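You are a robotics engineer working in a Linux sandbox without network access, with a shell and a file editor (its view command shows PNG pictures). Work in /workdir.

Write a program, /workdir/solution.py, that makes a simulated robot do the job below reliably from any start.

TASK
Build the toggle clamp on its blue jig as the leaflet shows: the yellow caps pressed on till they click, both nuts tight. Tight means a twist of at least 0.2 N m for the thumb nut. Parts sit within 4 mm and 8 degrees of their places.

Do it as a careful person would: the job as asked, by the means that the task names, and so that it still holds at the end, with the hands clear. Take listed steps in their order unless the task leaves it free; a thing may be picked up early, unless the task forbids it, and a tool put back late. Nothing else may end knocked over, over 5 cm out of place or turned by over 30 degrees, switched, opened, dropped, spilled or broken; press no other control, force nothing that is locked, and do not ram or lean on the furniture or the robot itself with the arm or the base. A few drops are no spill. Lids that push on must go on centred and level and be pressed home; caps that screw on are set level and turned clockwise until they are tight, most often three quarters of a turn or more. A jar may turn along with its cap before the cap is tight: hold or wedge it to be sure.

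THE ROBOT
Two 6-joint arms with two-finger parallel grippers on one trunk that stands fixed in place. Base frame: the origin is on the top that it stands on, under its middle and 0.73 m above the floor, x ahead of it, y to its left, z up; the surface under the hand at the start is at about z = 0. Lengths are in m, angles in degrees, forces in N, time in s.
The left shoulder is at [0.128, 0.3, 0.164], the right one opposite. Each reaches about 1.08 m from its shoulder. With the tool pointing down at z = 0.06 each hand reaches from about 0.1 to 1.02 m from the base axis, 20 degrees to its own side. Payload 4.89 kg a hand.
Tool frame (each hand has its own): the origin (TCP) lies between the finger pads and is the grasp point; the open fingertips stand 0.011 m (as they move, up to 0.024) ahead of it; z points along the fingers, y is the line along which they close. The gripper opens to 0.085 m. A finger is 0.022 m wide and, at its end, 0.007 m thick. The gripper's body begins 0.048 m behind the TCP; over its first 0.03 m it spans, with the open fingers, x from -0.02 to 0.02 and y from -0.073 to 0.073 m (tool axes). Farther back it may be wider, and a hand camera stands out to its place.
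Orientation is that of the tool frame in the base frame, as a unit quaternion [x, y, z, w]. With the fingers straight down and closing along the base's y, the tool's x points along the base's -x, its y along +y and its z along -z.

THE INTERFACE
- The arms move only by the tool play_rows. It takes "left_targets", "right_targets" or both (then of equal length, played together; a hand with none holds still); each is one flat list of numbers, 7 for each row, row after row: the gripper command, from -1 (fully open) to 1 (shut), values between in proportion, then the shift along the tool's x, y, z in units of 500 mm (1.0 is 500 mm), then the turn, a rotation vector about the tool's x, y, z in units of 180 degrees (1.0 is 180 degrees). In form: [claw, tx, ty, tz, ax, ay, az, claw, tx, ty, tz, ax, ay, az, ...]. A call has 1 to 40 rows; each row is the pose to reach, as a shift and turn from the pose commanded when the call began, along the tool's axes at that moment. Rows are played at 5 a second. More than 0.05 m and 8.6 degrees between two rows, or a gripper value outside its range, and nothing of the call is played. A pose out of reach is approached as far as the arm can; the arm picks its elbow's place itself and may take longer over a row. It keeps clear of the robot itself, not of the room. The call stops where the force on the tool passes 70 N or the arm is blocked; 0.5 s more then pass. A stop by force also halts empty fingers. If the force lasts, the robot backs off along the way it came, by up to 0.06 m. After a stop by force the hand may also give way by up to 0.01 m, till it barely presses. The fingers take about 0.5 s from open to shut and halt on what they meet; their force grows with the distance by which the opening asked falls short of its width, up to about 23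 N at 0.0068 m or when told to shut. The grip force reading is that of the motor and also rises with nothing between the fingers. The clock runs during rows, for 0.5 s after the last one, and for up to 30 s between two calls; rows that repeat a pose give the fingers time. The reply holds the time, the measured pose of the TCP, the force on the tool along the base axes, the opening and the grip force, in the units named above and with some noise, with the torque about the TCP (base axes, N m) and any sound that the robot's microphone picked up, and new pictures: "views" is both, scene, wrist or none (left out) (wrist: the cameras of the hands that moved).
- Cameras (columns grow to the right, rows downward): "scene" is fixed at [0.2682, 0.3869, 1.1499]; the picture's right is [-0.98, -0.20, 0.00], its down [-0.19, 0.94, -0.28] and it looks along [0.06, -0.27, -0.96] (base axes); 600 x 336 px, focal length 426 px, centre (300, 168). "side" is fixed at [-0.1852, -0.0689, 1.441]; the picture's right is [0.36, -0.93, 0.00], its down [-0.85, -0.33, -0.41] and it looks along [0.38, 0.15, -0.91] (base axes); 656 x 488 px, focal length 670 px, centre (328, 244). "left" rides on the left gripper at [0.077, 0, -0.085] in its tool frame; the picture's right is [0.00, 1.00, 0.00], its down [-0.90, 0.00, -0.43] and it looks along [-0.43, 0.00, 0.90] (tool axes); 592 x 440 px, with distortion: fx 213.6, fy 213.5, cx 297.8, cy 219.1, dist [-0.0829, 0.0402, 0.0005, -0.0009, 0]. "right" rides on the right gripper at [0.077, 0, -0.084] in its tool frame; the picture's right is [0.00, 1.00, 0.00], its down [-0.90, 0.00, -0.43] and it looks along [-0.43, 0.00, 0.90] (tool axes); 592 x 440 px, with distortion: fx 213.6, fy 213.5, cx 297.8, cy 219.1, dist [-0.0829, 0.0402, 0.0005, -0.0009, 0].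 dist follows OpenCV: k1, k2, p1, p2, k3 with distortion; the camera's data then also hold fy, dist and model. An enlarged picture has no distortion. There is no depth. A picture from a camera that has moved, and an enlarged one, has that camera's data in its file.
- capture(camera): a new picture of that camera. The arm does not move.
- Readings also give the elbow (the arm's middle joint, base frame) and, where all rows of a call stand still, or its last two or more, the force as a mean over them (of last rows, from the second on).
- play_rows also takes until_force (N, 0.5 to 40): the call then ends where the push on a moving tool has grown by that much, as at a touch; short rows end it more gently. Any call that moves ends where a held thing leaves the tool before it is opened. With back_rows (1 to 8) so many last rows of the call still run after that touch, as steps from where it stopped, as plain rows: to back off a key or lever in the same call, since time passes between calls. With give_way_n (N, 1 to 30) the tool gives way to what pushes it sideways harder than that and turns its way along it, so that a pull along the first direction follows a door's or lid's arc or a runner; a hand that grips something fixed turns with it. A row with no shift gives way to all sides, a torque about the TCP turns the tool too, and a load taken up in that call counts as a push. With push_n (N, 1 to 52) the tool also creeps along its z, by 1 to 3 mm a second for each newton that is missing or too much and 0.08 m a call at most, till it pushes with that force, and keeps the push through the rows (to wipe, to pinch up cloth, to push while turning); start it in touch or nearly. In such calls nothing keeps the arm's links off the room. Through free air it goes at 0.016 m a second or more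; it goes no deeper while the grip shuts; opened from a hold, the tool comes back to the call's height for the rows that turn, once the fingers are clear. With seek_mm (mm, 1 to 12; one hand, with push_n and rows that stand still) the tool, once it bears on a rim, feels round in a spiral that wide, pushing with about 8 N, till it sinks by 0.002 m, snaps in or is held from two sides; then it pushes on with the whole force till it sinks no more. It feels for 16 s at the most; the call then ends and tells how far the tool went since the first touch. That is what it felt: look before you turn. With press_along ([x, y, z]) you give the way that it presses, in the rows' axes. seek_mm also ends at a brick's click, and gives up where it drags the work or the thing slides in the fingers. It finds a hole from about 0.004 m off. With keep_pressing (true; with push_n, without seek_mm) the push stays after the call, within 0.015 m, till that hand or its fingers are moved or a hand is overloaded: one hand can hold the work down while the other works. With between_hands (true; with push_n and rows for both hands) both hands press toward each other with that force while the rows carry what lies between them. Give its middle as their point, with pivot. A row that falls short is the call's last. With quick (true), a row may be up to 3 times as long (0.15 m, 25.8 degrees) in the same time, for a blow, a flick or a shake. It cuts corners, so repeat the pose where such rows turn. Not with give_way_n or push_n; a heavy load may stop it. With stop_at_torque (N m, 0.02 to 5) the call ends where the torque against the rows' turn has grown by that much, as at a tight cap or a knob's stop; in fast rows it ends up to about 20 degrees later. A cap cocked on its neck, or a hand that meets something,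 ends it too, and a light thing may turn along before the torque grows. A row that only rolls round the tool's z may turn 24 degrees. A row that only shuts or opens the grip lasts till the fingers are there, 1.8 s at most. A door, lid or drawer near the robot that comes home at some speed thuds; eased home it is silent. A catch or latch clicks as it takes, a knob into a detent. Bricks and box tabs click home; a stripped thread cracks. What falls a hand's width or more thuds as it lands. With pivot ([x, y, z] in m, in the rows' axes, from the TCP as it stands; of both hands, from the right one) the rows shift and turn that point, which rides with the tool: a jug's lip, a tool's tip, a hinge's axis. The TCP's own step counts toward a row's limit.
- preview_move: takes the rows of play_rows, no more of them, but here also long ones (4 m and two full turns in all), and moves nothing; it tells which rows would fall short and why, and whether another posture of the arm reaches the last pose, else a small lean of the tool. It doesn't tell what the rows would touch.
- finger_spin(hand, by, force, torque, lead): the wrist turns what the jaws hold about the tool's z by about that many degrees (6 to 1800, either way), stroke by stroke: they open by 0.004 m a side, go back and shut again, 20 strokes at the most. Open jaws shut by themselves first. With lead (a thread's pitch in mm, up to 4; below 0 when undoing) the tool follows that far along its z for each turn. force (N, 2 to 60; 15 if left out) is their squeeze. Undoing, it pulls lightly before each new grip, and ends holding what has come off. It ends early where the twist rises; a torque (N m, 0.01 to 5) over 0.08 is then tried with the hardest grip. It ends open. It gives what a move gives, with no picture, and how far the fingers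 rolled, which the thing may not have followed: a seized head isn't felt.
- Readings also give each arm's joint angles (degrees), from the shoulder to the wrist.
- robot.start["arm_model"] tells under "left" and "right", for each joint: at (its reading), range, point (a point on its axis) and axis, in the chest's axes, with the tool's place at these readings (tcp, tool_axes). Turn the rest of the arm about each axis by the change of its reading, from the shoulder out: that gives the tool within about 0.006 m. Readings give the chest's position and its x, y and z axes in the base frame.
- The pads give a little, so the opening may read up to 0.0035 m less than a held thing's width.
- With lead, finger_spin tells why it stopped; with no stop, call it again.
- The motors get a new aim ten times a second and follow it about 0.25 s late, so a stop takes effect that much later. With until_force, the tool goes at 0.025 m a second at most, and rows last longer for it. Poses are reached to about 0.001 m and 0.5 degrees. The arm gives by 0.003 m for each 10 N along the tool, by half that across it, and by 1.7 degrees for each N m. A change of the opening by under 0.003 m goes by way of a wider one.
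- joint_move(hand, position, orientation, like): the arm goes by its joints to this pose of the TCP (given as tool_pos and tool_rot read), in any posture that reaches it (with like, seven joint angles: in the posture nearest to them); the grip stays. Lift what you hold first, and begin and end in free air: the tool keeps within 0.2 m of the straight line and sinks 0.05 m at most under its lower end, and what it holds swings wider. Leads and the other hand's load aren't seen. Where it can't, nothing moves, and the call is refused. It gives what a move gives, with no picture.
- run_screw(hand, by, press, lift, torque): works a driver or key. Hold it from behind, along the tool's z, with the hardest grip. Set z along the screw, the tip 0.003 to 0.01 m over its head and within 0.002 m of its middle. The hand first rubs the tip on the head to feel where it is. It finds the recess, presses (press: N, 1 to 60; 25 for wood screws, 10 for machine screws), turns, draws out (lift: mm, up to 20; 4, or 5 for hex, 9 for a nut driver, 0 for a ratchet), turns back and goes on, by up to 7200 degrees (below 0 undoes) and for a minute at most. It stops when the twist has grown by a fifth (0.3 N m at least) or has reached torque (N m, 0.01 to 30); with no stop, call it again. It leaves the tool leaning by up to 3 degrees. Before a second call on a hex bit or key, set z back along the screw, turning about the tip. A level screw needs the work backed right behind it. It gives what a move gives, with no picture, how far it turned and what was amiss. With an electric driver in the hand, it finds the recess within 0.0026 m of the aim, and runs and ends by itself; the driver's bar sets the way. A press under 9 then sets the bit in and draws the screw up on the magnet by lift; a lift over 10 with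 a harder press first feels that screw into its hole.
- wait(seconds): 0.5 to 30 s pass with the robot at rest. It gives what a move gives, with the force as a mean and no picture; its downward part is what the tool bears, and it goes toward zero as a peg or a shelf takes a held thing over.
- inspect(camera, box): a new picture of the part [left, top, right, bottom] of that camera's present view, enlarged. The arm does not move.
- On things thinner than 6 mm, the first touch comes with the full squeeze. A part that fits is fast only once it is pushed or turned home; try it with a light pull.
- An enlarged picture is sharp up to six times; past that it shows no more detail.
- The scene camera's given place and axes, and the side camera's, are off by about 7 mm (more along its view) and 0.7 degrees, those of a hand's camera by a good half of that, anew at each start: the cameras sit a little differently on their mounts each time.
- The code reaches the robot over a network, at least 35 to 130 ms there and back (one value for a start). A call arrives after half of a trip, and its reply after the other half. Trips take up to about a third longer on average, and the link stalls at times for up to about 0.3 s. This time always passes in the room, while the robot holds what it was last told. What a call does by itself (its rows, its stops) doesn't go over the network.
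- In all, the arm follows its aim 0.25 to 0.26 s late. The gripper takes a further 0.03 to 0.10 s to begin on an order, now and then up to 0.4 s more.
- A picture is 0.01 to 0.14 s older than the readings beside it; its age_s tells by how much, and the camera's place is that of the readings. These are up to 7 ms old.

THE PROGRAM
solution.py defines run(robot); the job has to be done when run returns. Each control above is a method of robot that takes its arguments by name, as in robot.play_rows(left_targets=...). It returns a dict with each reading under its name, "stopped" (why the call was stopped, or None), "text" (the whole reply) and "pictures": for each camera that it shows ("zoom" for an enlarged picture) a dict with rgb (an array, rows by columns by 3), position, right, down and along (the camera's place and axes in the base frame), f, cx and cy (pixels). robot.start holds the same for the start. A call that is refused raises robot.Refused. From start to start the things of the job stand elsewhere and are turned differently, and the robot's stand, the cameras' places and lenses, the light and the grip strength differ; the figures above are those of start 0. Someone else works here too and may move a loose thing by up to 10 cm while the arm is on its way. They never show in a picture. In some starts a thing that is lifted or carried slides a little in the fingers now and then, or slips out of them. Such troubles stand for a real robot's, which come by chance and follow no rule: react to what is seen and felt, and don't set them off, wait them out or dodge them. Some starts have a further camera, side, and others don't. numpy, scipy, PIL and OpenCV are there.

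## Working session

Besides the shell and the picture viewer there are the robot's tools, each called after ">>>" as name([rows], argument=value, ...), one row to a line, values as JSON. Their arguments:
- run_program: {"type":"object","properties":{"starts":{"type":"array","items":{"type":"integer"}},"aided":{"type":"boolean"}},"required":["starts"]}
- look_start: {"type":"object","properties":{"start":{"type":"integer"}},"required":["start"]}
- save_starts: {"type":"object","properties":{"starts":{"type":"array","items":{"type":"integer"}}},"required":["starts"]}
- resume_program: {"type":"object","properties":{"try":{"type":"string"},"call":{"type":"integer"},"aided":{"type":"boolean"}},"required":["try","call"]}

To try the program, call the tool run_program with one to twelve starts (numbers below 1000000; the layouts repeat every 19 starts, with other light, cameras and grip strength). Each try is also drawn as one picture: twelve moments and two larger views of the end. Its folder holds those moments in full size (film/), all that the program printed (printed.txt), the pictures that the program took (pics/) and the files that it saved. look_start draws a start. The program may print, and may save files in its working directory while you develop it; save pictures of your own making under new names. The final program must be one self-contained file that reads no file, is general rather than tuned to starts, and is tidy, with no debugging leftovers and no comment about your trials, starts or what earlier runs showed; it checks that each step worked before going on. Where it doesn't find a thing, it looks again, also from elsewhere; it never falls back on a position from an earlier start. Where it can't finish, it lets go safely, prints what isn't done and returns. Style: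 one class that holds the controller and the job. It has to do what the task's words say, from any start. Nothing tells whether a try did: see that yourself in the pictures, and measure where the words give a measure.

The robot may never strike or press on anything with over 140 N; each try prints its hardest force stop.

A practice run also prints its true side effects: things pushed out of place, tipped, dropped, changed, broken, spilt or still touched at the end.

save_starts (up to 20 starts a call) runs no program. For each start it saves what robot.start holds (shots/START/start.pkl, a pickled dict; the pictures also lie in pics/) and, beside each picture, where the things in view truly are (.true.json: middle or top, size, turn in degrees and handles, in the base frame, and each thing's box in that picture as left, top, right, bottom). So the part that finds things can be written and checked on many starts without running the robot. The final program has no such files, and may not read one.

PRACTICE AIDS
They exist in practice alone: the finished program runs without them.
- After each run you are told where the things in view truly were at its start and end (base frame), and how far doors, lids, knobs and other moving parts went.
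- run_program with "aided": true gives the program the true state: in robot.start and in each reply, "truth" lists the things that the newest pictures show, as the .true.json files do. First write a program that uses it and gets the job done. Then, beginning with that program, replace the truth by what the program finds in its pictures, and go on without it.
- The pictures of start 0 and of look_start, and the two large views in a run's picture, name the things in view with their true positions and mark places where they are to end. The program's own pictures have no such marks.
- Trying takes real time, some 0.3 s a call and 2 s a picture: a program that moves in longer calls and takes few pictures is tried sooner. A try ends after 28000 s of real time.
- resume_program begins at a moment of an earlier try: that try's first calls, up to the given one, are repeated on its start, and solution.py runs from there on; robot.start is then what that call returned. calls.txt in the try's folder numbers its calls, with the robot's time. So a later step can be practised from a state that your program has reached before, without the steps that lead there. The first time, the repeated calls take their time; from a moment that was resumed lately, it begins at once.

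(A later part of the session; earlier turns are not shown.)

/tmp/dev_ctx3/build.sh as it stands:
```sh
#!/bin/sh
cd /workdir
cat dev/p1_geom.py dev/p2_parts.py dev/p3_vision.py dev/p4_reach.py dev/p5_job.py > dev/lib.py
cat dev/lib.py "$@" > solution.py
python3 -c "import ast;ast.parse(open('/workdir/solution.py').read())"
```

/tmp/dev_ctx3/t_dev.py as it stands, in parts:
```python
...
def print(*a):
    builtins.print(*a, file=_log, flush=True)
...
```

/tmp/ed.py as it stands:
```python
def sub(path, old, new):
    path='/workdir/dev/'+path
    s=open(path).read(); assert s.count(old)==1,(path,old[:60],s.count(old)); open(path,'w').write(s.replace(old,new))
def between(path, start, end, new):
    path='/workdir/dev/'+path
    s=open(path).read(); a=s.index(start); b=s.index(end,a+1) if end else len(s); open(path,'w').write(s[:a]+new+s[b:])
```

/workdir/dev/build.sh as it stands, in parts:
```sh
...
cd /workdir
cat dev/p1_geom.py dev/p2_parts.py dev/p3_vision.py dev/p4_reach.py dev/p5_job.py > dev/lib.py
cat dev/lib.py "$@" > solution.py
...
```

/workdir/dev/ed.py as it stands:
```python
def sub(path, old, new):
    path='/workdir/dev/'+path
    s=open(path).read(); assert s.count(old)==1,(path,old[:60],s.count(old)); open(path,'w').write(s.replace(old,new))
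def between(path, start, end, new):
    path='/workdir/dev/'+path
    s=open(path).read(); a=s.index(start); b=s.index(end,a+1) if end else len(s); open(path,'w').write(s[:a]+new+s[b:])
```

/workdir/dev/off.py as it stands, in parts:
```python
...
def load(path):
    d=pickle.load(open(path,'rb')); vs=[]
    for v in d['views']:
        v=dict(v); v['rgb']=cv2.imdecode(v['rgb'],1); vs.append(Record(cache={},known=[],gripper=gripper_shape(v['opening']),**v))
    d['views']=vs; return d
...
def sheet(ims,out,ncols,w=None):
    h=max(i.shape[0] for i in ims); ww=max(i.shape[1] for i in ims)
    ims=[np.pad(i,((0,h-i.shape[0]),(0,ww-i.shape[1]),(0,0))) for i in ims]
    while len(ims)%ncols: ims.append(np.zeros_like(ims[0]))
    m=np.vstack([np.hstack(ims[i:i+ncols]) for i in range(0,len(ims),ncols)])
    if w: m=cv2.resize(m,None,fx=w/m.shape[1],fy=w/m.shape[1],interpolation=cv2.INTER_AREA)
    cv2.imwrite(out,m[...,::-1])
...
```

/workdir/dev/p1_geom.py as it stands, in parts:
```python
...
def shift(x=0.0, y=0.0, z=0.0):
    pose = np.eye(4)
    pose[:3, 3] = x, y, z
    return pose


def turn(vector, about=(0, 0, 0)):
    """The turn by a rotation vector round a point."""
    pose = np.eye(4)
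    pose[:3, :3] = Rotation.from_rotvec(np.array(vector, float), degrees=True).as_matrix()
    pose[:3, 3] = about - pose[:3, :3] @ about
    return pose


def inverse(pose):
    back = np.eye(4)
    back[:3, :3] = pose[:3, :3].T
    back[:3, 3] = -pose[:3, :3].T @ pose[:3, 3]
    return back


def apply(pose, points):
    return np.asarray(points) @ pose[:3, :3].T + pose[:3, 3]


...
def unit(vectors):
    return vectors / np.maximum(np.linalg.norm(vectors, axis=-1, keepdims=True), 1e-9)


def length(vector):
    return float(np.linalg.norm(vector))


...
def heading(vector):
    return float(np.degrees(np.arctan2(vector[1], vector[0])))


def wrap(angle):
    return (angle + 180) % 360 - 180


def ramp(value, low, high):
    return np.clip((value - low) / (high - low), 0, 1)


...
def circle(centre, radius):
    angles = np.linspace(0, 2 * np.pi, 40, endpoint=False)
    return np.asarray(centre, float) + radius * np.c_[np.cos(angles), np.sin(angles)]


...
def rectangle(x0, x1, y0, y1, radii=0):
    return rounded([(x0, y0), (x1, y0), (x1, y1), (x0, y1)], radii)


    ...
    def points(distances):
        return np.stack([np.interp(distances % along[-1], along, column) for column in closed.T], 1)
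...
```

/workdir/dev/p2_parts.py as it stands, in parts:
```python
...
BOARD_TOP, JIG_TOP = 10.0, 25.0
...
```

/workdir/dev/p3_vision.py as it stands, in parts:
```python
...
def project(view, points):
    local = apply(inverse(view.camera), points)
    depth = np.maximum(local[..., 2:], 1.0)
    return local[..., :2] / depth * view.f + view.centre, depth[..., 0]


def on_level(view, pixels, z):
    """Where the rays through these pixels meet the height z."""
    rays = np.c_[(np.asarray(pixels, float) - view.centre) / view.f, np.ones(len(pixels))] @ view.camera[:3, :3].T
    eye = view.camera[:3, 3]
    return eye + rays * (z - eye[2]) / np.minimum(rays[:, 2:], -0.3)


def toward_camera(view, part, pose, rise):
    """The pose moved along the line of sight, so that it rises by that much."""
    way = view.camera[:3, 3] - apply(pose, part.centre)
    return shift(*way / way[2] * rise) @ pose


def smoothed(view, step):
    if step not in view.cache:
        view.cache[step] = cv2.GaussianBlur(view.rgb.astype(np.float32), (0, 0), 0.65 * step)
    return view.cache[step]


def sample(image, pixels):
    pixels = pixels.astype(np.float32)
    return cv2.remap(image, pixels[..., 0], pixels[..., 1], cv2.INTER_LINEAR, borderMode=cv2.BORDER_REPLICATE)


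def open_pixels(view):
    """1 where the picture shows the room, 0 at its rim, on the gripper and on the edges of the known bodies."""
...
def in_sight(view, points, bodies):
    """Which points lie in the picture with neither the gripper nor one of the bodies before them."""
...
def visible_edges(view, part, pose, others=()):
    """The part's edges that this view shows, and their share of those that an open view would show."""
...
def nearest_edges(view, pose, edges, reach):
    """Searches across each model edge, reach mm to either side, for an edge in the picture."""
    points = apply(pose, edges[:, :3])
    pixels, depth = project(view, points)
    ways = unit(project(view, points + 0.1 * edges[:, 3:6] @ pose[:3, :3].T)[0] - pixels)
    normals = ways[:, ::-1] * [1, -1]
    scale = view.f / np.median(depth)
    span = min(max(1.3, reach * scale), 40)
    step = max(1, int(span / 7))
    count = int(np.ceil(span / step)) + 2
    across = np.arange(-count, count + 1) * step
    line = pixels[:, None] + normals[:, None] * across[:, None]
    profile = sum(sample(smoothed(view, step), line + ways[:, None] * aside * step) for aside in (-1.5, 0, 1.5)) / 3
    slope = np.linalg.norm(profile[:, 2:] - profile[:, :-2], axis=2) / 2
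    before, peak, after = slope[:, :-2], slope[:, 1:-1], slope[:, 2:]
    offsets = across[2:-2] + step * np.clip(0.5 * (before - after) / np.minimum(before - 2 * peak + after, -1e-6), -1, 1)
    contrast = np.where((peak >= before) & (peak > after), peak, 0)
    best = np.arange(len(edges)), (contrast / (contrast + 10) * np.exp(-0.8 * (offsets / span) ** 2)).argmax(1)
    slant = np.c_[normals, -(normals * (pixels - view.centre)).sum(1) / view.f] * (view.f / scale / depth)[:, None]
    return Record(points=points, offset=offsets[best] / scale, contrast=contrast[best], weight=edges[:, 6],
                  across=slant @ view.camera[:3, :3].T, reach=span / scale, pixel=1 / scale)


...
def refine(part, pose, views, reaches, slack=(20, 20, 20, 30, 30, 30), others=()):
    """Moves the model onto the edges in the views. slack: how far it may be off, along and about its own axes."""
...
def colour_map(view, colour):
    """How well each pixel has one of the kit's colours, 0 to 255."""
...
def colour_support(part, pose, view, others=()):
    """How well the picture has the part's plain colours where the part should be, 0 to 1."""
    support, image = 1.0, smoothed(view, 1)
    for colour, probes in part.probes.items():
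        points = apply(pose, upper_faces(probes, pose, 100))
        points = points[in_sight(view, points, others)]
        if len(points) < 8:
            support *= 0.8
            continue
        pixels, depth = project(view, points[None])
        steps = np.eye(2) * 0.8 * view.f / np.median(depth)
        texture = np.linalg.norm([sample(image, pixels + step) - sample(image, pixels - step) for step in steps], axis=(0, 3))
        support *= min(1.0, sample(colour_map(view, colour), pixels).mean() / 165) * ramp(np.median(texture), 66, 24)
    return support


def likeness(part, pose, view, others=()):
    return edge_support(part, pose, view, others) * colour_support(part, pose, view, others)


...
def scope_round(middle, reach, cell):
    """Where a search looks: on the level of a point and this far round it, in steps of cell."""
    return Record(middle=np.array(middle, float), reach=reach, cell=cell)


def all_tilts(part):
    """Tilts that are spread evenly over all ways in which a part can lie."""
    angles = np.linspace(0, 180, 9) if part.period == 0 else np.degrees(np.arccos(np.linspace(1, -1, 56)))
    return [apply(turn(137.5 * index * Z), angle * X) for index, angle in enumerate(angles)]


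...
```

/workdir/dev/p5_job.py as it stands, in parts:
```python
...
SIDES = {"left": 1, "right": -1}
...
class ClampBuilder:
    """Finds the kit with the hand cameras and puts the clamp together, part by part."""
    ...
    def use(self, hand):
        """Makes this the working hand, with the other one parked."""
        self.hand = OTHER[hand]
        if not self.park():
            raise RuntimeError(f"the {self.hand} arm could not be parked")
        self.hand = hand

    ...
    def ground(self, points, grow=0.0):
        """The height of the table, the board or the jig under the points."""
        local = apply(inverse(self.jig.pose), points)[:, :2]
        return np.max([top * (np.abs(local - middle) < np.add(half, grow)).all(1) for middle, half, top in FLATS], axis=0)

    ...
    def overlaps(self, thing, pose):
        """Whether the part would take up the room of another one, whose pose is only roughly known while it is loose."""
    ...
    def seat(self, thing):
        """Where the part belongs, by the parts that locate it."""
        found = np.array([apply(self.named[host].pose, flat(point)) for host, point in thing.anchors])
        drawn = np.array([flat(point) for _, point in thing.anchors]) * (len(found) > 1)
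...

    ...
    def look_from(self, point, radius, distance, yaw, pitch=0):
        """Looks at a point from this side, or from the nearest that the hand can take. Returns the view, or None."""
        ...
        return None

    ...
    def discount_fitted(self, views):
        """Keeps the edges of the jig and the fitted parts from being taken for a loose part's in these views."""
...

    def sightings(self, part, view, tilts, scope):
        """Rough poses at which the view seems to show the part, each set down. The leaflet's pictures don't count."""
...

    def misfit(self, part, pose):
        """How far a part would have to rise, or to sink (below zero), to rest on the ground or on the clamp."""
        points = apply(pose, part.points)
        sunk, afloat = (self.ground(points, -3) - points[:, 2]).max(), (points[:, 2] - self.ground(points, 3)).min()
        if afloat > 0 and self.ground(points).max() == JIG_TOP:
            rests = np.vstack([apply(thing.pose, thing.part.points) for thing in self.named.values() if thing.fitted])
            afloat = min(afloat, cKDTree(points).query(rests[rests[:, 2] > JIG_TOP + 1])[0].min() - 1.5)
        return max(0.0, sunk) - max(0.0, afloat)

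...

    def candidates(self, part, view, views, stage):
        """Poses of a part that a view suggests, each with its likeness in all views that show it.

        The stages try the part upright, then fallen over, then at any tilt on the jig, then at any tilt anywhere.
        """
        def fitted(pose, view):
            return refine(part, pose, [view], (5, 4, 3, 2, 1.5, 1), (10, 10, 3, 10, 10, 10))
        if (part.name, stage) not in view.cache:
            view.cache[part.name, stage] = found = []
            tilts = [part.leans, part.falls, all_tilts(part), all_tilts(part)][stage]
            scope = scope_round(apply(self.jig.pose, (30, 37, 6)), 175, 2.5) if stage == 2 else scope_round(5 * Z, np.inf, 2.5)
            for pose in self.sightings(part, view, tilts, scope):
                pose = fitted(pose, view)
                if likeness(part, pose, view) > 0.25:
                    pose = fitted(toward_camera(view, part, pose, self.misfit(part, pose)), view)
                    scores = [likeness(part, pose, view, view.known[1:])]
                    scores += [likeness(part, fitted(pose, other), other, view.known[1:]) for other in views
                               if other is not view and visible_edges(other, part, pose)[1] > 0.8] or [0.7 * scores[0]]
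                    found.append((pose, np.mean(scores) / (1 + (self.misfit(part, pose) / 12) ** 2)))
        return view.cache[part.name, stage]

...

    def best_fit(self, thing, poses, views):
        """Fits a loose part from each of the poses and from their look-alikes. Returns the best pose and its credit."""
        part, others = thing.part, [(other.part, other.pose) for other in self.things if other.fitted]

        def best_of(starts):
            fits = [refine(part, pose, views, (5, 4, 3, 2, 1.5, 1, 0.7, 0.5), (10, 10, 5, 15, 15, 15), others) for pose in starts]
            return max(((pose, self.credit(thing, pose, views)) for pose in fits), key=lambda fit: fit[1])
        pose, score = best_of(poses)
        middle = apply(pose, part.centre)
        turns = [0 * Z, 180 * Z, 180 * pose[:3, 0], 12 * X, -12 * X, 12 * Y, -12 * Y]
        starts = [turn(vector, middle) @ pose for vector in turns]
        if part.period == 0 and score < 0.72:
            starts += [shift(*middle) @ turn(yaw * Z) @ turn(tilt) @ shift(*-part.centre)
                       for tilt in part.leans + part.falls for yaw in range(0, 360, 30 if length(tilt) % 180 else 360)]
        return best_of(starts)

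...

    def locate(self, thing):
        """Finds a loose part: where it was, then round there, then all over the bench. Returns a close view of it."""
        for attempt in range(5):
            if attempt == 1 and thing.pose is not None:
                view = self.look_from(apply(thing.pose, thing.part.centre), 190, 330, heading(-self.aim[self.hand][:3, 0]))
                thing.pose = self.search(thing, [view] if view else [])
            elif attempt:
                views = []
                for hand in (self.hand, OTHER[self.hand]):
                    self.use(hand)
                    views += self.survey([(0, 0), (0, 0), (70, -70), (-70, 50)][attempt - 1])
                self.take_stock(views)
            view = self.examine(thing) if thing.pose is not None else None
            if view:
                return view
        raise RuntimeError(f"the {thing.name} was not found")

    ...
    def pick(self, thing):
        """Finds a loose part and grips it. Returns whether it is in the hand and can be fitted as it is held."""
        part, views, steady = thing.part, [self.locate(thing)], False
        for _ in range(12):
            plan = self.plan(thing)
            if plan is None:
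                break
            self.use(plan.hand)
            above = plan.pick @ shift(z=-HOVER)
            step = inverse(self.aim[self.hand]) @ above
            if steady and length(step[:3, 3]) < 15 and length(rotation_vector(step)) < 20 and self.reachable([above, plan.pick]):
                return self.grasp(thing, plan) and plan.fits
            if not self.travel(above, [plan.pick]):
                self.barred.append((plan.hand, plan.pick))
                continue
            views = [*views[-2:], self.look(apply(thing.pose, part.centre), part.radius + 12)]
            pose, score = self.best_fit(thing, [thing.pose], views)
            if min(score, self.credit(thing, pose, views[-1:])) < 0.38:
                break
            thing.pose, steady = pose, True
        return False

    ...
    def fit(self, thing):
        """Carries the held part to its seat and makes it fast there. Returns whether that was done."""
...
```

View /workdir/tmp/b.png

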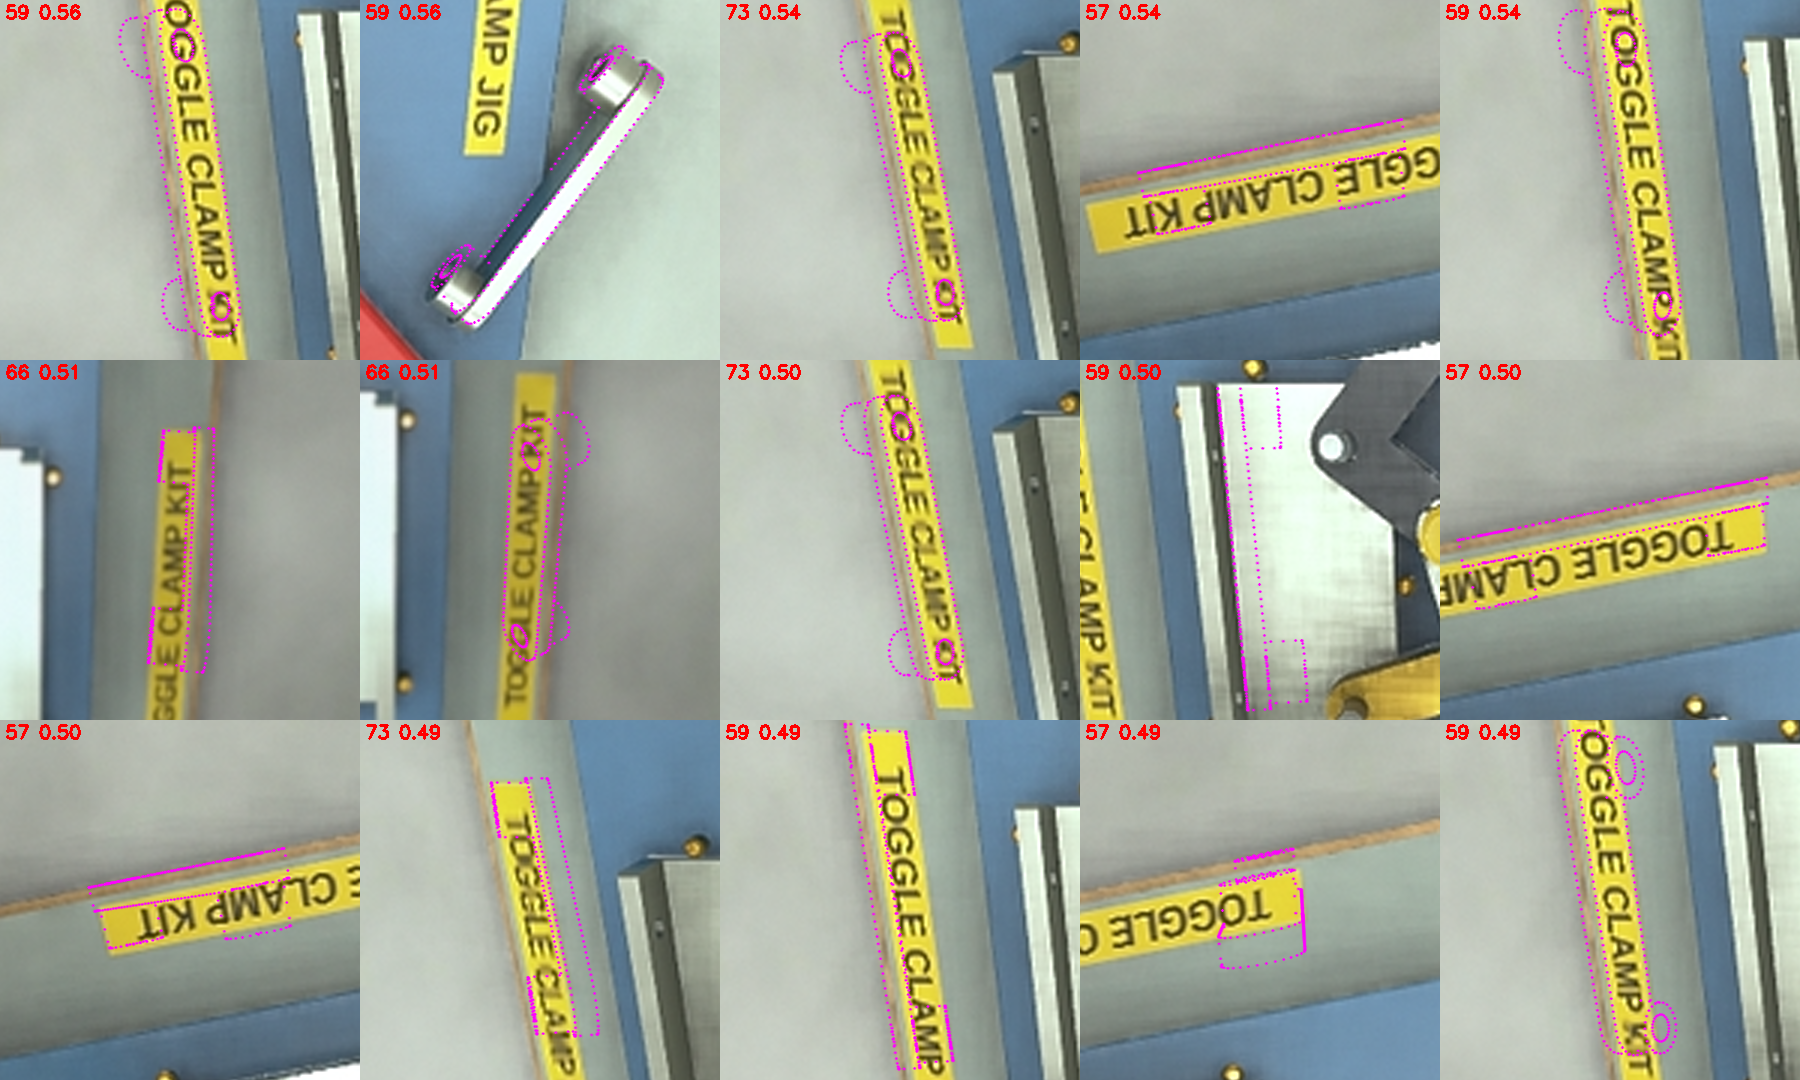

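View /workdir/tmp/a.png

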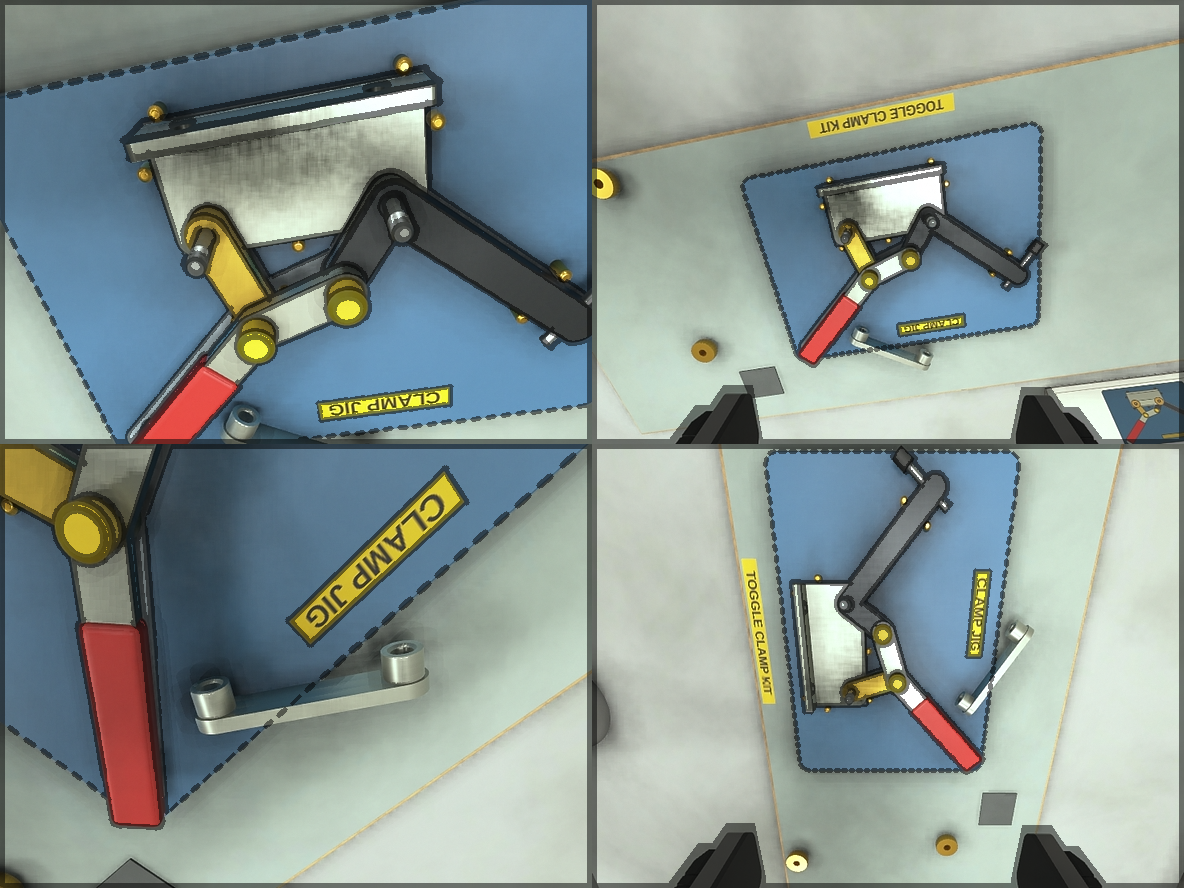

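```bash
cd /workdir/dev; export OMP_NUM_THREADS=1; cat > e1.py <<'E'
from ed import *
sub('p3_vision.py','''    slope = np.linalg.norm(profile[:, 2:] - profile[:, :-2], axis=2) / 2
''','''    change = (profile[:, 2:] - profile[:, :-2]) / 2
    slope = np.linalg.norm(change, axis=2)
''')
sub('p3_vision.py','''contrast=contrast[best], weight=edges[:, 6],
                  across=''','''contrast=contrast[best], weight=edges[:, 6],
                  change=change[:, 1:-1][best], across=''')
E
python3 e1.py; ./build.sh; cat > o_y.py <<'E'
from off import *
d=load('../runs/019_start0/views.pkl'); V=d['views']
b=ClampBuilder(Record(start=pickle.load(open('../shots/0/start.pkl','rb')))); b.jig.pose=d['jig']
st=d['states'][324]
for n,(p,f) in st['things'].items(): b.named[n].pose,b.named[n].fitted=p,f
t=b.named['strap']; part=t.part; t.pose=None
b.discount_fitted(V[56:])
def sup(part,pose,view,mode):
    edges, share = visible_edges(view, part, pose, view.known[1:])
    if len(edges)<=8: return 0
    found = nearest_edges(view, pose, edges, 0.6)
    near = np.exp(-0.5 * (found.offset / max(0.3, 0.6 * found.pixel)) ** 2)
    c=found.contrast
    if mode:
        ways=edges[:,3:6]; dv=edges[:,None,:3]-edges[None,:,:3]; dist=np.linalg.norm(dv,axis=2)
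        nb=(dist<mode)&(np.abs((dv*ways[:,None]).sum(2))>=0.9*dist)&(ways@ways.T>0.7)
        c=np.minimum(c,np.linalg.norm(nb@unit(found.change),axis=1)/nb.sum(1)*1e9); coh=np.linalg.norm(nb@unit(found.change),axis=1)/nb.sum(1)
        near=near*coh**2
    borne = near * c ** 2 / (c ** 2 + 3 ** 2)
    normals = unit(found.across @ view.camera[:3, :2])
    worst = min(np.average(borne, weights=found.weight * (normals @ way) ** 4 + 1e-6) for way in circle((0, 0), 1)[:20:2])
    return float(np.average(borne, weights=found.weight) + worst) / 2 * min(1.0, share / 0.3)
C=sorted(pickle.load(open('../tmp/cands.pkl','rb')),key=lambda c:-c[2])
p=shift(456.25,80.75,34.6)@turn(-122*Z)@turn(270*X)
C=[(i,refine(part,p,[V[i]],(3,2,1.5,1,0.7),(2,2,2,3,3,3)),9) for i in (57,58,59,62)]+C
for i,p,s in C[:50]:
    v=V[i]; y=sample(colour_map(v,'yellow'),project(v,apply(p,part.points[None,::5]))[0]).mean()/255
    print(i,round(s,2),apply(p,part.centre).round(),np.array([sup(part,p,v,m) for m in (0,4.5,7)]),f'yellow {y:.2f} share {visible_edges(v,part,p)[1]:.2f} mis {b.misfit(part,p):.0f}')
v=V[57]; J=inverse(d['jig'])
print(apply(J,on_level(v,[(212,121),(356,94),(358,111),(215,138)],10)))
E
python3 o_y.py
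```

```text
57 9 [444.  45.  35.] [0.64 0.59 0.54] yellow 0.00 share 0.93 mis -0
58 9 [444.  44.  34.] [0.72 0.62 0.55] yellow 0.00 share 0.99 mis 1
59 9 [444.  45.  35.] [0.61 0.54 0.52] yellow 0.00 share 0.95 mis -0
62 9 [443.  45.  35.] [0.54 0.47 0.44] yellow 0.00 share 0.95 mis -0
59 0.56 [223.  68.  24.] [0.53 0.41 0.38] yellow 0.76 share 1.00 mis -1
59 0.56 [444.  48.  39.] [0.58 0.51 0.49] yellow 0.00 share 0.94 mis -2
73 0.54 [225.  72.  26.] [0.6  0.53 0.5 ] yellow 0.73 share 1.00 mis 1
57 0.54 [225.  59.  43.] [0.67 0.58 0.54] yellow 0.67 share 1.00 mis 2
59 0.54 [224.  76.  26.] [0.61 0.49 0.46] yellow 0.76 share 1.00 mis 1
66 0.51 [228.  33.  50.] [0.5  0.37 0.32] yellow 0.70 share 1.00 mis 0
66 0.51 [222.  56.  35.] [0.55 0.41 0.38] yellow 0.76 share 1.00 mis 0
73 0.5 [224.  71.  22.] [0.5  0.39 0.37] yellow 0.73 share 1.00 mis 3
59 0.5 [292.  76.  62.] [0.53 0.47 0.47] yellow 0.00 share 0.93 mis 0
57 0.5 [224.  93.  35.] [0.67 0.55 0.52] yellow 0.69 share 1.00 mis 1
57 0.5 [226.  34.  50.] [0.65 0.54 0.48] yellow 0.65 share 1.00 mis 1
73 0.49 [246. 105.  49.] [0.51 0.38 0.34] yellow 0.56 share 1.00 mis -0
59 0.49 [230.  90.  31.] [0.63 0.43 0.33] yellow 0.70 share 1.00 mis -2
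57 0.49 [229. 117.  58.] [0.57 0.47 0.44] yellow 0.70 share 1.00 mis -1
59 0.49 [231.  71.  23.] [0.49 0.39 0.34] yellow 0.82 share 1.00 mis -1
59 0.48 [438.  47.  50.] [0.55 0.47 0.43] yellow 0.00 share 0.94 mis -1
66 0.48 [233.  92.  57.] [0.5  0.36 0.33] yellow 0.61 share 1.00 mis 0
59 0.48 [226.  57.  34.] [0.49 0.37 0.35] yellow 0.62 share 1.00 mis 1
59 0.48 [240.  84.  43.] [0.49 0.39 0.31] yellow 0.53 share 1.00 mis -2
59 0.48 [447.  40.  58.] [0.52 0.43 0.42] yellow 0.00 share 0.95 mis 2
73 0.48 [266. 116.  70.] [0.61 0.53 0.52] yellow 0.31 share 0.96 mis -1
62 0.47 [227.  77.  22.] [0.56 0.38 0.31] yellow 0.71 share 1.00 mis 1
59 0.47 [244. 112.  56.] [0.48 0.34 0.33] yellow 0.51 share 1.00 mis 1
66 0.47 [224.  59.  30.] [0.53 0.36 0.3 ] yellow 0.70 share 1.00 mis -1
59 0.47 [229.  65.  29.] [0.7  0.52 0.46] yellow 0.72 share 1.00 mis 1
66 0.46 [224.  61.  23.] [0.58 0.45 0.4 ] yellow 0.71 share 1.00 mis 2
66 0.46 [229.  20.  55.] [0.5  0.33 0.29] yellow 0.70 share 1.00 mis -2
66 0.46 [220.  63.  32.] [0.5  0.37 0.34] yellow 0.70 share 1.00 mis -2
59 0.45 [227.  54.  22.] [0.65 0.45 0.38] yellow 0.73 share 1.00 mis -1
59 0.45 [227.  88.  22.] [0.66 0.45 0.38] yellow 0.73 share 1.00 mis -1
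66 0.44 [234.  62.  53.] [0.5  0.39 0.36] yellow 0.53 share 1.00 mis -1
73 0.44 [224.  72.  24.] [0.51 0.33 0.32] yellow 0.64 share 1.00 mis -3
73 0.44 [445.  47.  45.] [0.66 0.56 0.55] yellow 0.00 share 0.95 mis 2
73 0.44 [440.  46.  48.] [0.5  0.4  0.38] yellow 0.00 share 0.92 mis -0
66 0.44 [232.  89.  44.] [0.5  0.39 0.34] yellow 0.59 share 1.00 mis -2
66 0.44 [226.  51.  31.] [0.42 0.3  0.28] yellow 0.77 share 1.00 mis -2
73 0.43 [457.  84.  55.] [0.59 0.47 0.44] yellow 0.00 share 0.95 mis 2
73 0.43 [234.  89.  25.] [0.43 0.36 0.34] yellow 0.80 share 1.00 mis 0
66 0.43 [225.  50.  34.] [0.43 0.33 0.31] yellow 0.70 share 1.00 mis -5
73 0.42 [529. 186.  34.] [0.5  0.36 0.36] yellow 0.08 share 1.00 mis 2
66 0.42 [223.  60.  41.] [0.51 0.37 0.35] yellow 0.77 share 1.00 mis 1
62 0.41 [227.  52.  23.] [0.5  0.38 0.34] yellow 0.70 share 1.00 mis -2
69 0.41 [437.  46.  33.] [0.4  0.36 0.33] yellow 0.00 share 0.95 mis 0
66 0.41 [435.  47.  33.] [0.43 0.4  0.38] yellow 0.00 share 0.91 mis 1
59 0.41 [444.  43.  32.] [0.4  0.35 0.32] yellow 0.00 share 0.97 mis -1
69 0.41 [436.  46.  34.] [0.39 0.35 0.33] yellow 0.00 share 0.96 mis 0
[[ 96.83 -95.72 -15.  ]
 [-31.14 -94.02 -15.  ]
 [-31.66 -81.13 -15.  ]
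 [ 97.74 -82.3  -15.  ]]
```

```bash
cd /workdir/dev; export OMP_NUM_THREADS=1; grep -h "examine" ../runs/01[89]*/log.txt | grep -v "019_start0" | awk '{n=$5; if(n=="left"||n=="right"){n=$6;k=$7}else{k=$6}; if(k==1) {for(i=1;i<=NF;i++) if($i ~ /^t[0-9]/) print n,$(i+1)}}' | sort | awk '{a[$1]=a[$1]" "$2} END{for(k in a) print k,a[k]}'
cat > o_z.py <<'E'
from off import *
ims=[]
for s in range(0,19,2):
    d=load(f'../tmp/survey{s}.pkl'); v=[v for v in d['views'] if v.tag=='survey'][0]; J=d['jig']
    ys,xs=np.mgrid[-120:240:1,-370:430:1]
    P=apply(J,np.dstack([xs,ys,0*xs-15.]))
    acc=np.zeros((*xs.shape,3),np.float32); n=np.zeros(xs.shape)+1e-6
    for v in [v for v in d['views'] if v.tag=='survey'][:6]:
        px=project(v,P)[0]; m=sample(open_pixels(v),px)>0; acc+=sample(v.rgb,px)*m[...,None]; n+=m
    im=(acc/n[...,None]).astype(np.uint8)
    for x0,x1,y0,y1 in ((-350,410,-99.5,220.5),(-32,98,-95,-81)): cv2.rectangle(im,(int(x0+370),int(y0+120)),(int(x1+370),int(y1+120)),(255,0,255),1)
    ims.append(im)
sheet(ims[:6],'../tmp/a.png',2)
E
python3 o_z.py
```

```text
cap  0.00 0.40 0.43 0.45 0.45 0.46 0.47 0.48 0.49 0.72 0.73 0.85 0.88 0.90 0.90 0.90 0.92 0.92 0.92 0.92 0.92 0.92 0.92 0.93 0.93 0.94 0.95
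nut  0.27 0.47 0.74 0.76 0.76 0.79 0.80 0.81 0.83 0.85 0.86 0.87 0.88 0.88 0.90 0.91 0.91
foot  0.51 0.63 0.67 0.69 0.70 0.73 0.73 0.74 0.74 0.75 0.78 0.81 0.81 0.81
arm  0.55 0.56 0.64 0.64 0.64 0.65 0.65 0.71 0.76 0.77
strap  0.09 0.15 0.19 0.23 0.27 0.28 0.30 0.35 0.35 0.36 0.37 0.41 0.50 0.53 0.54 0.55 0.58 0.58 0.62 0.70 0.82 0.88
link  0.00 0.00 0.00 0.01 0.16 0.17 0.33 0.78 0.78 0.80 0.82 0.83 0.83 0.84 0.84 0.85 0.86 0.86 0.89 0.90 0.90 0.93
handle  0.01 0.69 0.74 0.75 0.76 0.81 0.81 0.86 0.86 0.87
```

View /workdir/tmp/a.png

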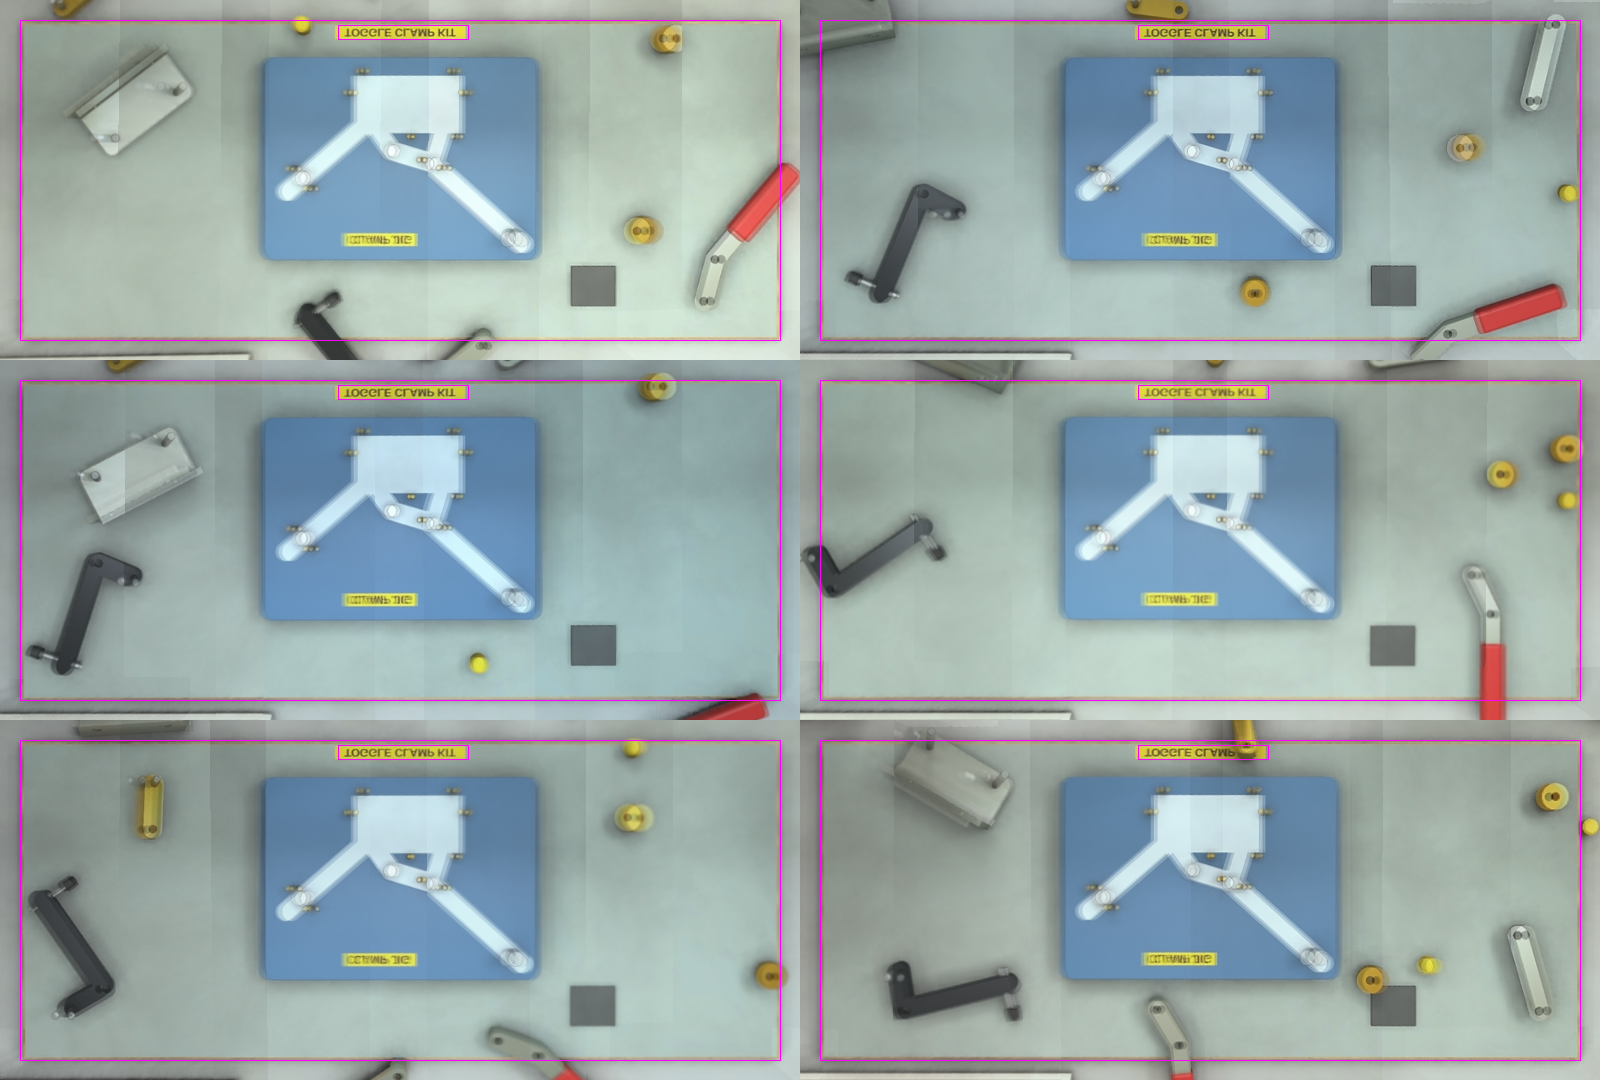

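```bash
cd /workdir/dev; export OMP_NUM_THREADS=1; cat > e1.py <<'E'
from ed import *
sub('p3_vision.py','''    change = (profile[:, 2:] - profile[:, :-2]) / 2
    slope = np.linalg.norm(change, axis=2)
''','''    slope = np.linalg.norm(profile[:, 2:] - profile[:, :-2], axis=2) / 2
''')
sub('p3_vision.py','''contrast=contrast[best], weight=edges[:, 6],
                  change=change[:, 1:-1][best], across=''','''contrast=contrast[best], weight=edges[:, 6],
                  across=''')
sub('p3_vision.py','''    """How well the picture has the part's plain colours where the part should be, 0 to 1."""
    support, image = 1.0, smoothed(view, 1)
''','''    """How well the picture has the part's plain colours, and no foreign one, where the part should be: 0 to 1."""
    support, image = 1.0, smoothed(view, 1)
    body = project(view, apply(pose, part.points[None, ::1 + len(part.points) // 150]))[0]
    for colour in {"yellow", "red"} - set(part.probes) if not others else ():
        support *= ramp(sample(colour_map(view, colour), body).mean() / 255, 0.55, 0.25)
''')
sub('p3_vision.py','''    body = project(view, apply(pose, part.points[None, ::1 + len(part.points) // 150]))[0]
    for colour in {"yellow", "red"} - set(part.probes) if not others else ():
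        support *= ramp(sample(colour_map(view, colour), body).mean() / 255, 0.55, 0.25)
''','''    body = apply(pose, part.points[::1 + len(part.points) // 150])
    foreign = sum(sample(colour_map(view, colour), project(view, body[None])[0])[0] / 255
                  for colour in {"yellow", "red"} - set(part.probes))
    support *= ramp(np.mean(foreign * in_sight(view, body, others)), 0.55, 0.25)
''')
between('p5_job.py','    def misfit','    def candidates','''    def air_under(self, points):
        """How far each point is above the ground or from the clamp and the jig's posts."""
        gaps = points[:, 2] - self.ground(points, 3)
        if gaps.max() > 0 and self.ground(points, 30).max() == JIG_TOP:
            rests = np.vstack([apply(thing.pose, thing.part.points) for thing in self.named.values() if thing.fitted])
            gaps = np.minimum(gaps, cKDTree(rests[rests[:, 2] > JIG_TOP + 1]).query(points)[0] - 1.5)
        return gaps

    def misfit(self, part, pose):
        """How far a part would have to rise, or to sink (below zero), to come to rest."""
        points = apply(pose, part.points[::1 + len(part.points) // 800])
        return max(0.0, (self.ground(points, -3) - points[:, 2]).max()) - max(0.0, self.air_under(points).min())

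    def doubt(self, part, pose, tolerance):
        """1 for a part that could rest like this, more for one that is sunk, afloat or out of balance."""
        points = apply(pose, part.points[::1 + len(part.points) // 800])
        gaps = self.air_under(points)
        feet = cv2.convexHull(points[gaps < max(0, gaps.min()) + 6, :2].astype(np.float32))
        overhang = -cv2.pointPolygonTest(feet, tuple(points.mean(0)[:2]), True)
        return 1 + (self.misfit(part, pose) / tolerance) ** 2 + min(1.0, max(0, overhang - 4) / 15) ** 2

    def credit(self, thing, pose, views):
        """How well the views bear out this pose of a loose part, and whether the part could lie like that."""
        if self.overlaps(thing, pose):
            return 0.0
        borne = np.mean([likeness(thing.part, pose, view, view.known[1:]) for view in views])
        return borne / self.doubt(thing.part, pose, 12 if len(views) == 1 else 5)

''')
sub('p5_job.py','np.mean(scores) / (1 + (self.misfit(part, pose) / 12) ** 2)))','np.mean(scores) / self.doubt(part, pose, 12)))')
between('p5_job.py','    def best_fit','    def locate','''    def ranked_fits(self, thing, poses, views):
        """Fits a loose part to close views from each of the poses. Returns pairs of pose and credit, the best first."""
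        self.discount_fitted(views)
        fits = [refine(thing.part, pose, views, (5, 4, 3, 2, 1.5, 1, 0.7, 0.5), (10, 10, 5, 15, 15, 15), views[0].known[1:])
                for pose in poses]
        return sorted(((pose, self.credit(thing, pose, views)) for pose in fits), key=lambda fit: -fit[1])

    def best_fit(self, thing, poses, views):
        """The best fit from these poses and from their look-alikes, and its credit."""
        part, pose = thing.part, self.ranked_fits(thing, poses, views)[0][0]
        turns = [0 * Z, 180 * Z, 180 * pose[:3, 0], 12 * X, -12 * X, 12 * Y, -12 * Y]
        return self.ranked_fits(thing, [turn(vector, apply(pose, part.centre)) @ pose for vector in turns], views)[0]

    def guesses(self, thing, view):
        """The poses that a close view suggests for a part that may lie in any way round its last known place."""
        part, (x, y, z) = thing.part, apply(thing.pose, thing.part.centre)
        level = max(self.ground(np.array([[x, y, z]]))[0], z - 15)
        poses = self.sightings(part, view, part.leans + part.falls + all_tilts(part), scope_round((x, y, level), part.radius + 45, 1.5))
        return [toward_camera(view, part, pose, self.misfit(part, pose) + rise)
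                for pose, _ in self.ranked_fits(thing, poses, [view])[:6] for rise in (0, 8)]

    def examine(self, thing):
        """Looks closely at where a loose part was last seen, twice if in doubt. Returns the views, if the part is there."""
        part, middle = thing.part, apply(thing.pose, thing.part.centre)
        plan = self.plan(thing)
        nearest = min(SIDES, key=lambda hand: abs(length((middle - self.arm[hand].base)[:2]) - 450) - 150 * (hand == self.hand))
        self.use(plan.hand if plan else nearest)
        yaw = heading(-plan.pick[:3, 0]) if plan else 0
        aside = np.copysign(100, wrap(heading(-self.aim[self.hand][:3, 0]) - yaw))
        views, poses, score = [], [], 0
        for side in (yaw + aside, yaw - aside / 4):
            view = self.look_from(apply(thing.pose, part.centre), part.radius + 35, 170 + part.radius, side, -12)
            if view is None:
                break
            views.append(view)
            pose, score = self.best_fit(thing, [thing.pose], views)
            if score < 0.68:
                poses += self.guesses(thing, view)
                pose, score = self.best_fit(thing, [pose, *poses], views)
            if score > 0.3:
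                thing.pose = toward_camera(view, part, pose, self.misfit(part, pose) * (len(views) == 1))
            if not 0.3 < score < 0.68:
                break
        if score > 0.42:
            return views
        self.mirages.append((part, middle))
        return None

''')
sub('p5_job.py','''then all over the bench. Returns a close view of it."""''','''then all over the bench. Returns close views of it."""''')
sub('p5_job.py','''            view = self.examine(thing) if thing.pose is not None else None
            if view:
                return view
''','''            close_views = thing.pose is not None and self.examine(thing)
            if close_views:
                return close_views
''')
sub('p5_job.py','thing.part, [self.locate(thing)], False','thing.part, self.locate(thing), False')
E
python3 e1.py; ./build.sh; sed -i '/^out=\[\]/,$d' o_x.py; cat >> o_x.py <<'E'
t.pose=shift(440,47,28)@turn(-127*Z)@shift(*-part.centre)
for i in (58,):
    t0=time.time(); g=b.guesses(t,V[i]); p,s=b.best_fit(t,g,[V[i]]); print(i,time.time()-t0,apply(p,part.centre),p[2,:3],s)
t.pose=b.seat(t)
for i in (56,):
    t0=time.time(); g=b.guesses(t,V[i]); p,s=b.best_fit(t,g,[V[i]]); print(i,time.time()-t0,apply(p,part.centre),p[2,:3],s)
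E
python3 o_x.py | sed 's/np.float[0-9]*//g'
```

```text
[(56, 'examine'), (57, 'locate'), (58, 'examine'), (59, 'survey'), (60, 'survey'), (61, 'survey'), (62, 'survey'), (63, 'survey'), (64, 'survey'), (65, 'examine'), (66, 'survey'), (67, 'survey'), (68, 'survey'), (69, 'survey'), (70, 'survey'), (71, 'survey'), (72, 'examine'), (73, 'survey'), (74, 'survey'), (75, 'survey'), (76, 'survey'), (77, 'survey'), (78, 'survey'), (79, 'examine')]
[57] 21.34643006324768 (array([442.43,  44.87,  36.79]), array([ 0.01, -1.  , -0.01]))
   [((0.52), 2, 57, [442.0, 45.0, 37.0], 91), ((0.41), 2, 57, [227.0, 137.0, 53.0], 82), ((0.38), 2, 57, [436.0, 46.0, 34.0], 12), ((0.38), 0, 57, [437.0, 46.0, 33.0], 11), ((0.37), 0, 57, [438.0, 46.0, 32.0], 14), ((0.36), 2, 57, [446.0, 46.0, 34.0], 46), ((0.34), 2, 57, [445.0, 44.0, 37.0], 36)]
[59, 60, 61, 62, 63, 64] 33.47157263755798 (array([443.92,  44.83,  34.29]), array([ 0.05, -1.  , -0.  ]))
   [((0.6), 2, 59, [444.0, 45.0, 34.0], 90), ((0.57), 2, 59, [443.0, 45.0, 35.0], 90), ((0.56), 2, 59, [444.0, 48.0, 39.0], 88), ((0.5), 2, 59, [292.0, 76.0, 62.0], 78), ((0.45), 2, 59, [445.0, 46.0, 34.0], 53), ((0.41), 2, 59, [444.0, 43.0, 31.0], 18), ((0.41), 0, 59, [444.0, 43.0, 32.0], 18)]
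[66, 67, 68, 69, 70, 71] 59.69110298156738 (array([442.92,  44.57,  36.02]), array([ 0.02, -1.  , -0.  ]))
   [((0.64), 2, 69, [443.0, 45.0, 36.0], 90), ((0.64), 2, 69, [443.0, 45.0, 36.0], 90), ((0.49), 2, 69, [459.0, 40.0, 33.0], 113), ((0.42), 2, 69, [437.0, 46.0, 33.0], 15), ((0.41), 2, 69, [443.0, 49.0, 41.0], 87), ((0.41), 0, 69, [437.0, 46.0, 33.0], 15), ((0.41), 0, 69, [436.0, 46.0, 34.0], 17)]
[73, 74, 75, 76, 77, 78] 13.332205057144165 (array([443.7 ,  45.45,  36.63]), array([0.11, 0.99, 0.  ]))
   [((0.56), 1, 73, [444.0, 45.0, 37.0], 90), ((0.52), 1, 74, [445.0, 46.0, 39.0], 86), ((0.39), 0, 73, [444.0, 40.0, 29.0], 16), ((0.38), 0, 76, [444.0, 42.0, 29.0], 13), ((0.37), 1, 76, [283.0, 54.0, 40.0], 71), ((0.36), 0, 73, [437.0, 49.0, 35.0], 21), ((0.34), 1, 74, [283.0, 54.0, 40.0], 71)]
57 [443.65  44.69  34.71] 0.6391757890377368 1.0 0.9271844660194175 -0.048570034148589514
58 [443.73  44.34  34.16] 0.724457517827269 1.0 0.9902912621359222 0.6491200416192129
59 [443.58  44.57  34.76] 0.6140262997161072 1.0 0.9505428226779254 -0.2372902787996054
60 [443.36  44.46  34.92] 0.7005100154877262 1.0 0.4922062350119905 -0.390370740187592
62 [443.3   44.9   34.98] 0.5386337090506227 1.0 0.9529553679131485 -0.36553183067930206
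58 16.00387167930603 [443.74  44.37  34.15] [-0. -1. -0.] 0.7310030924108042
56 13.90415906906128 [280.81  65.16  75.67] [-0.94 -0.19  0.28] 0.4814506476917148
```

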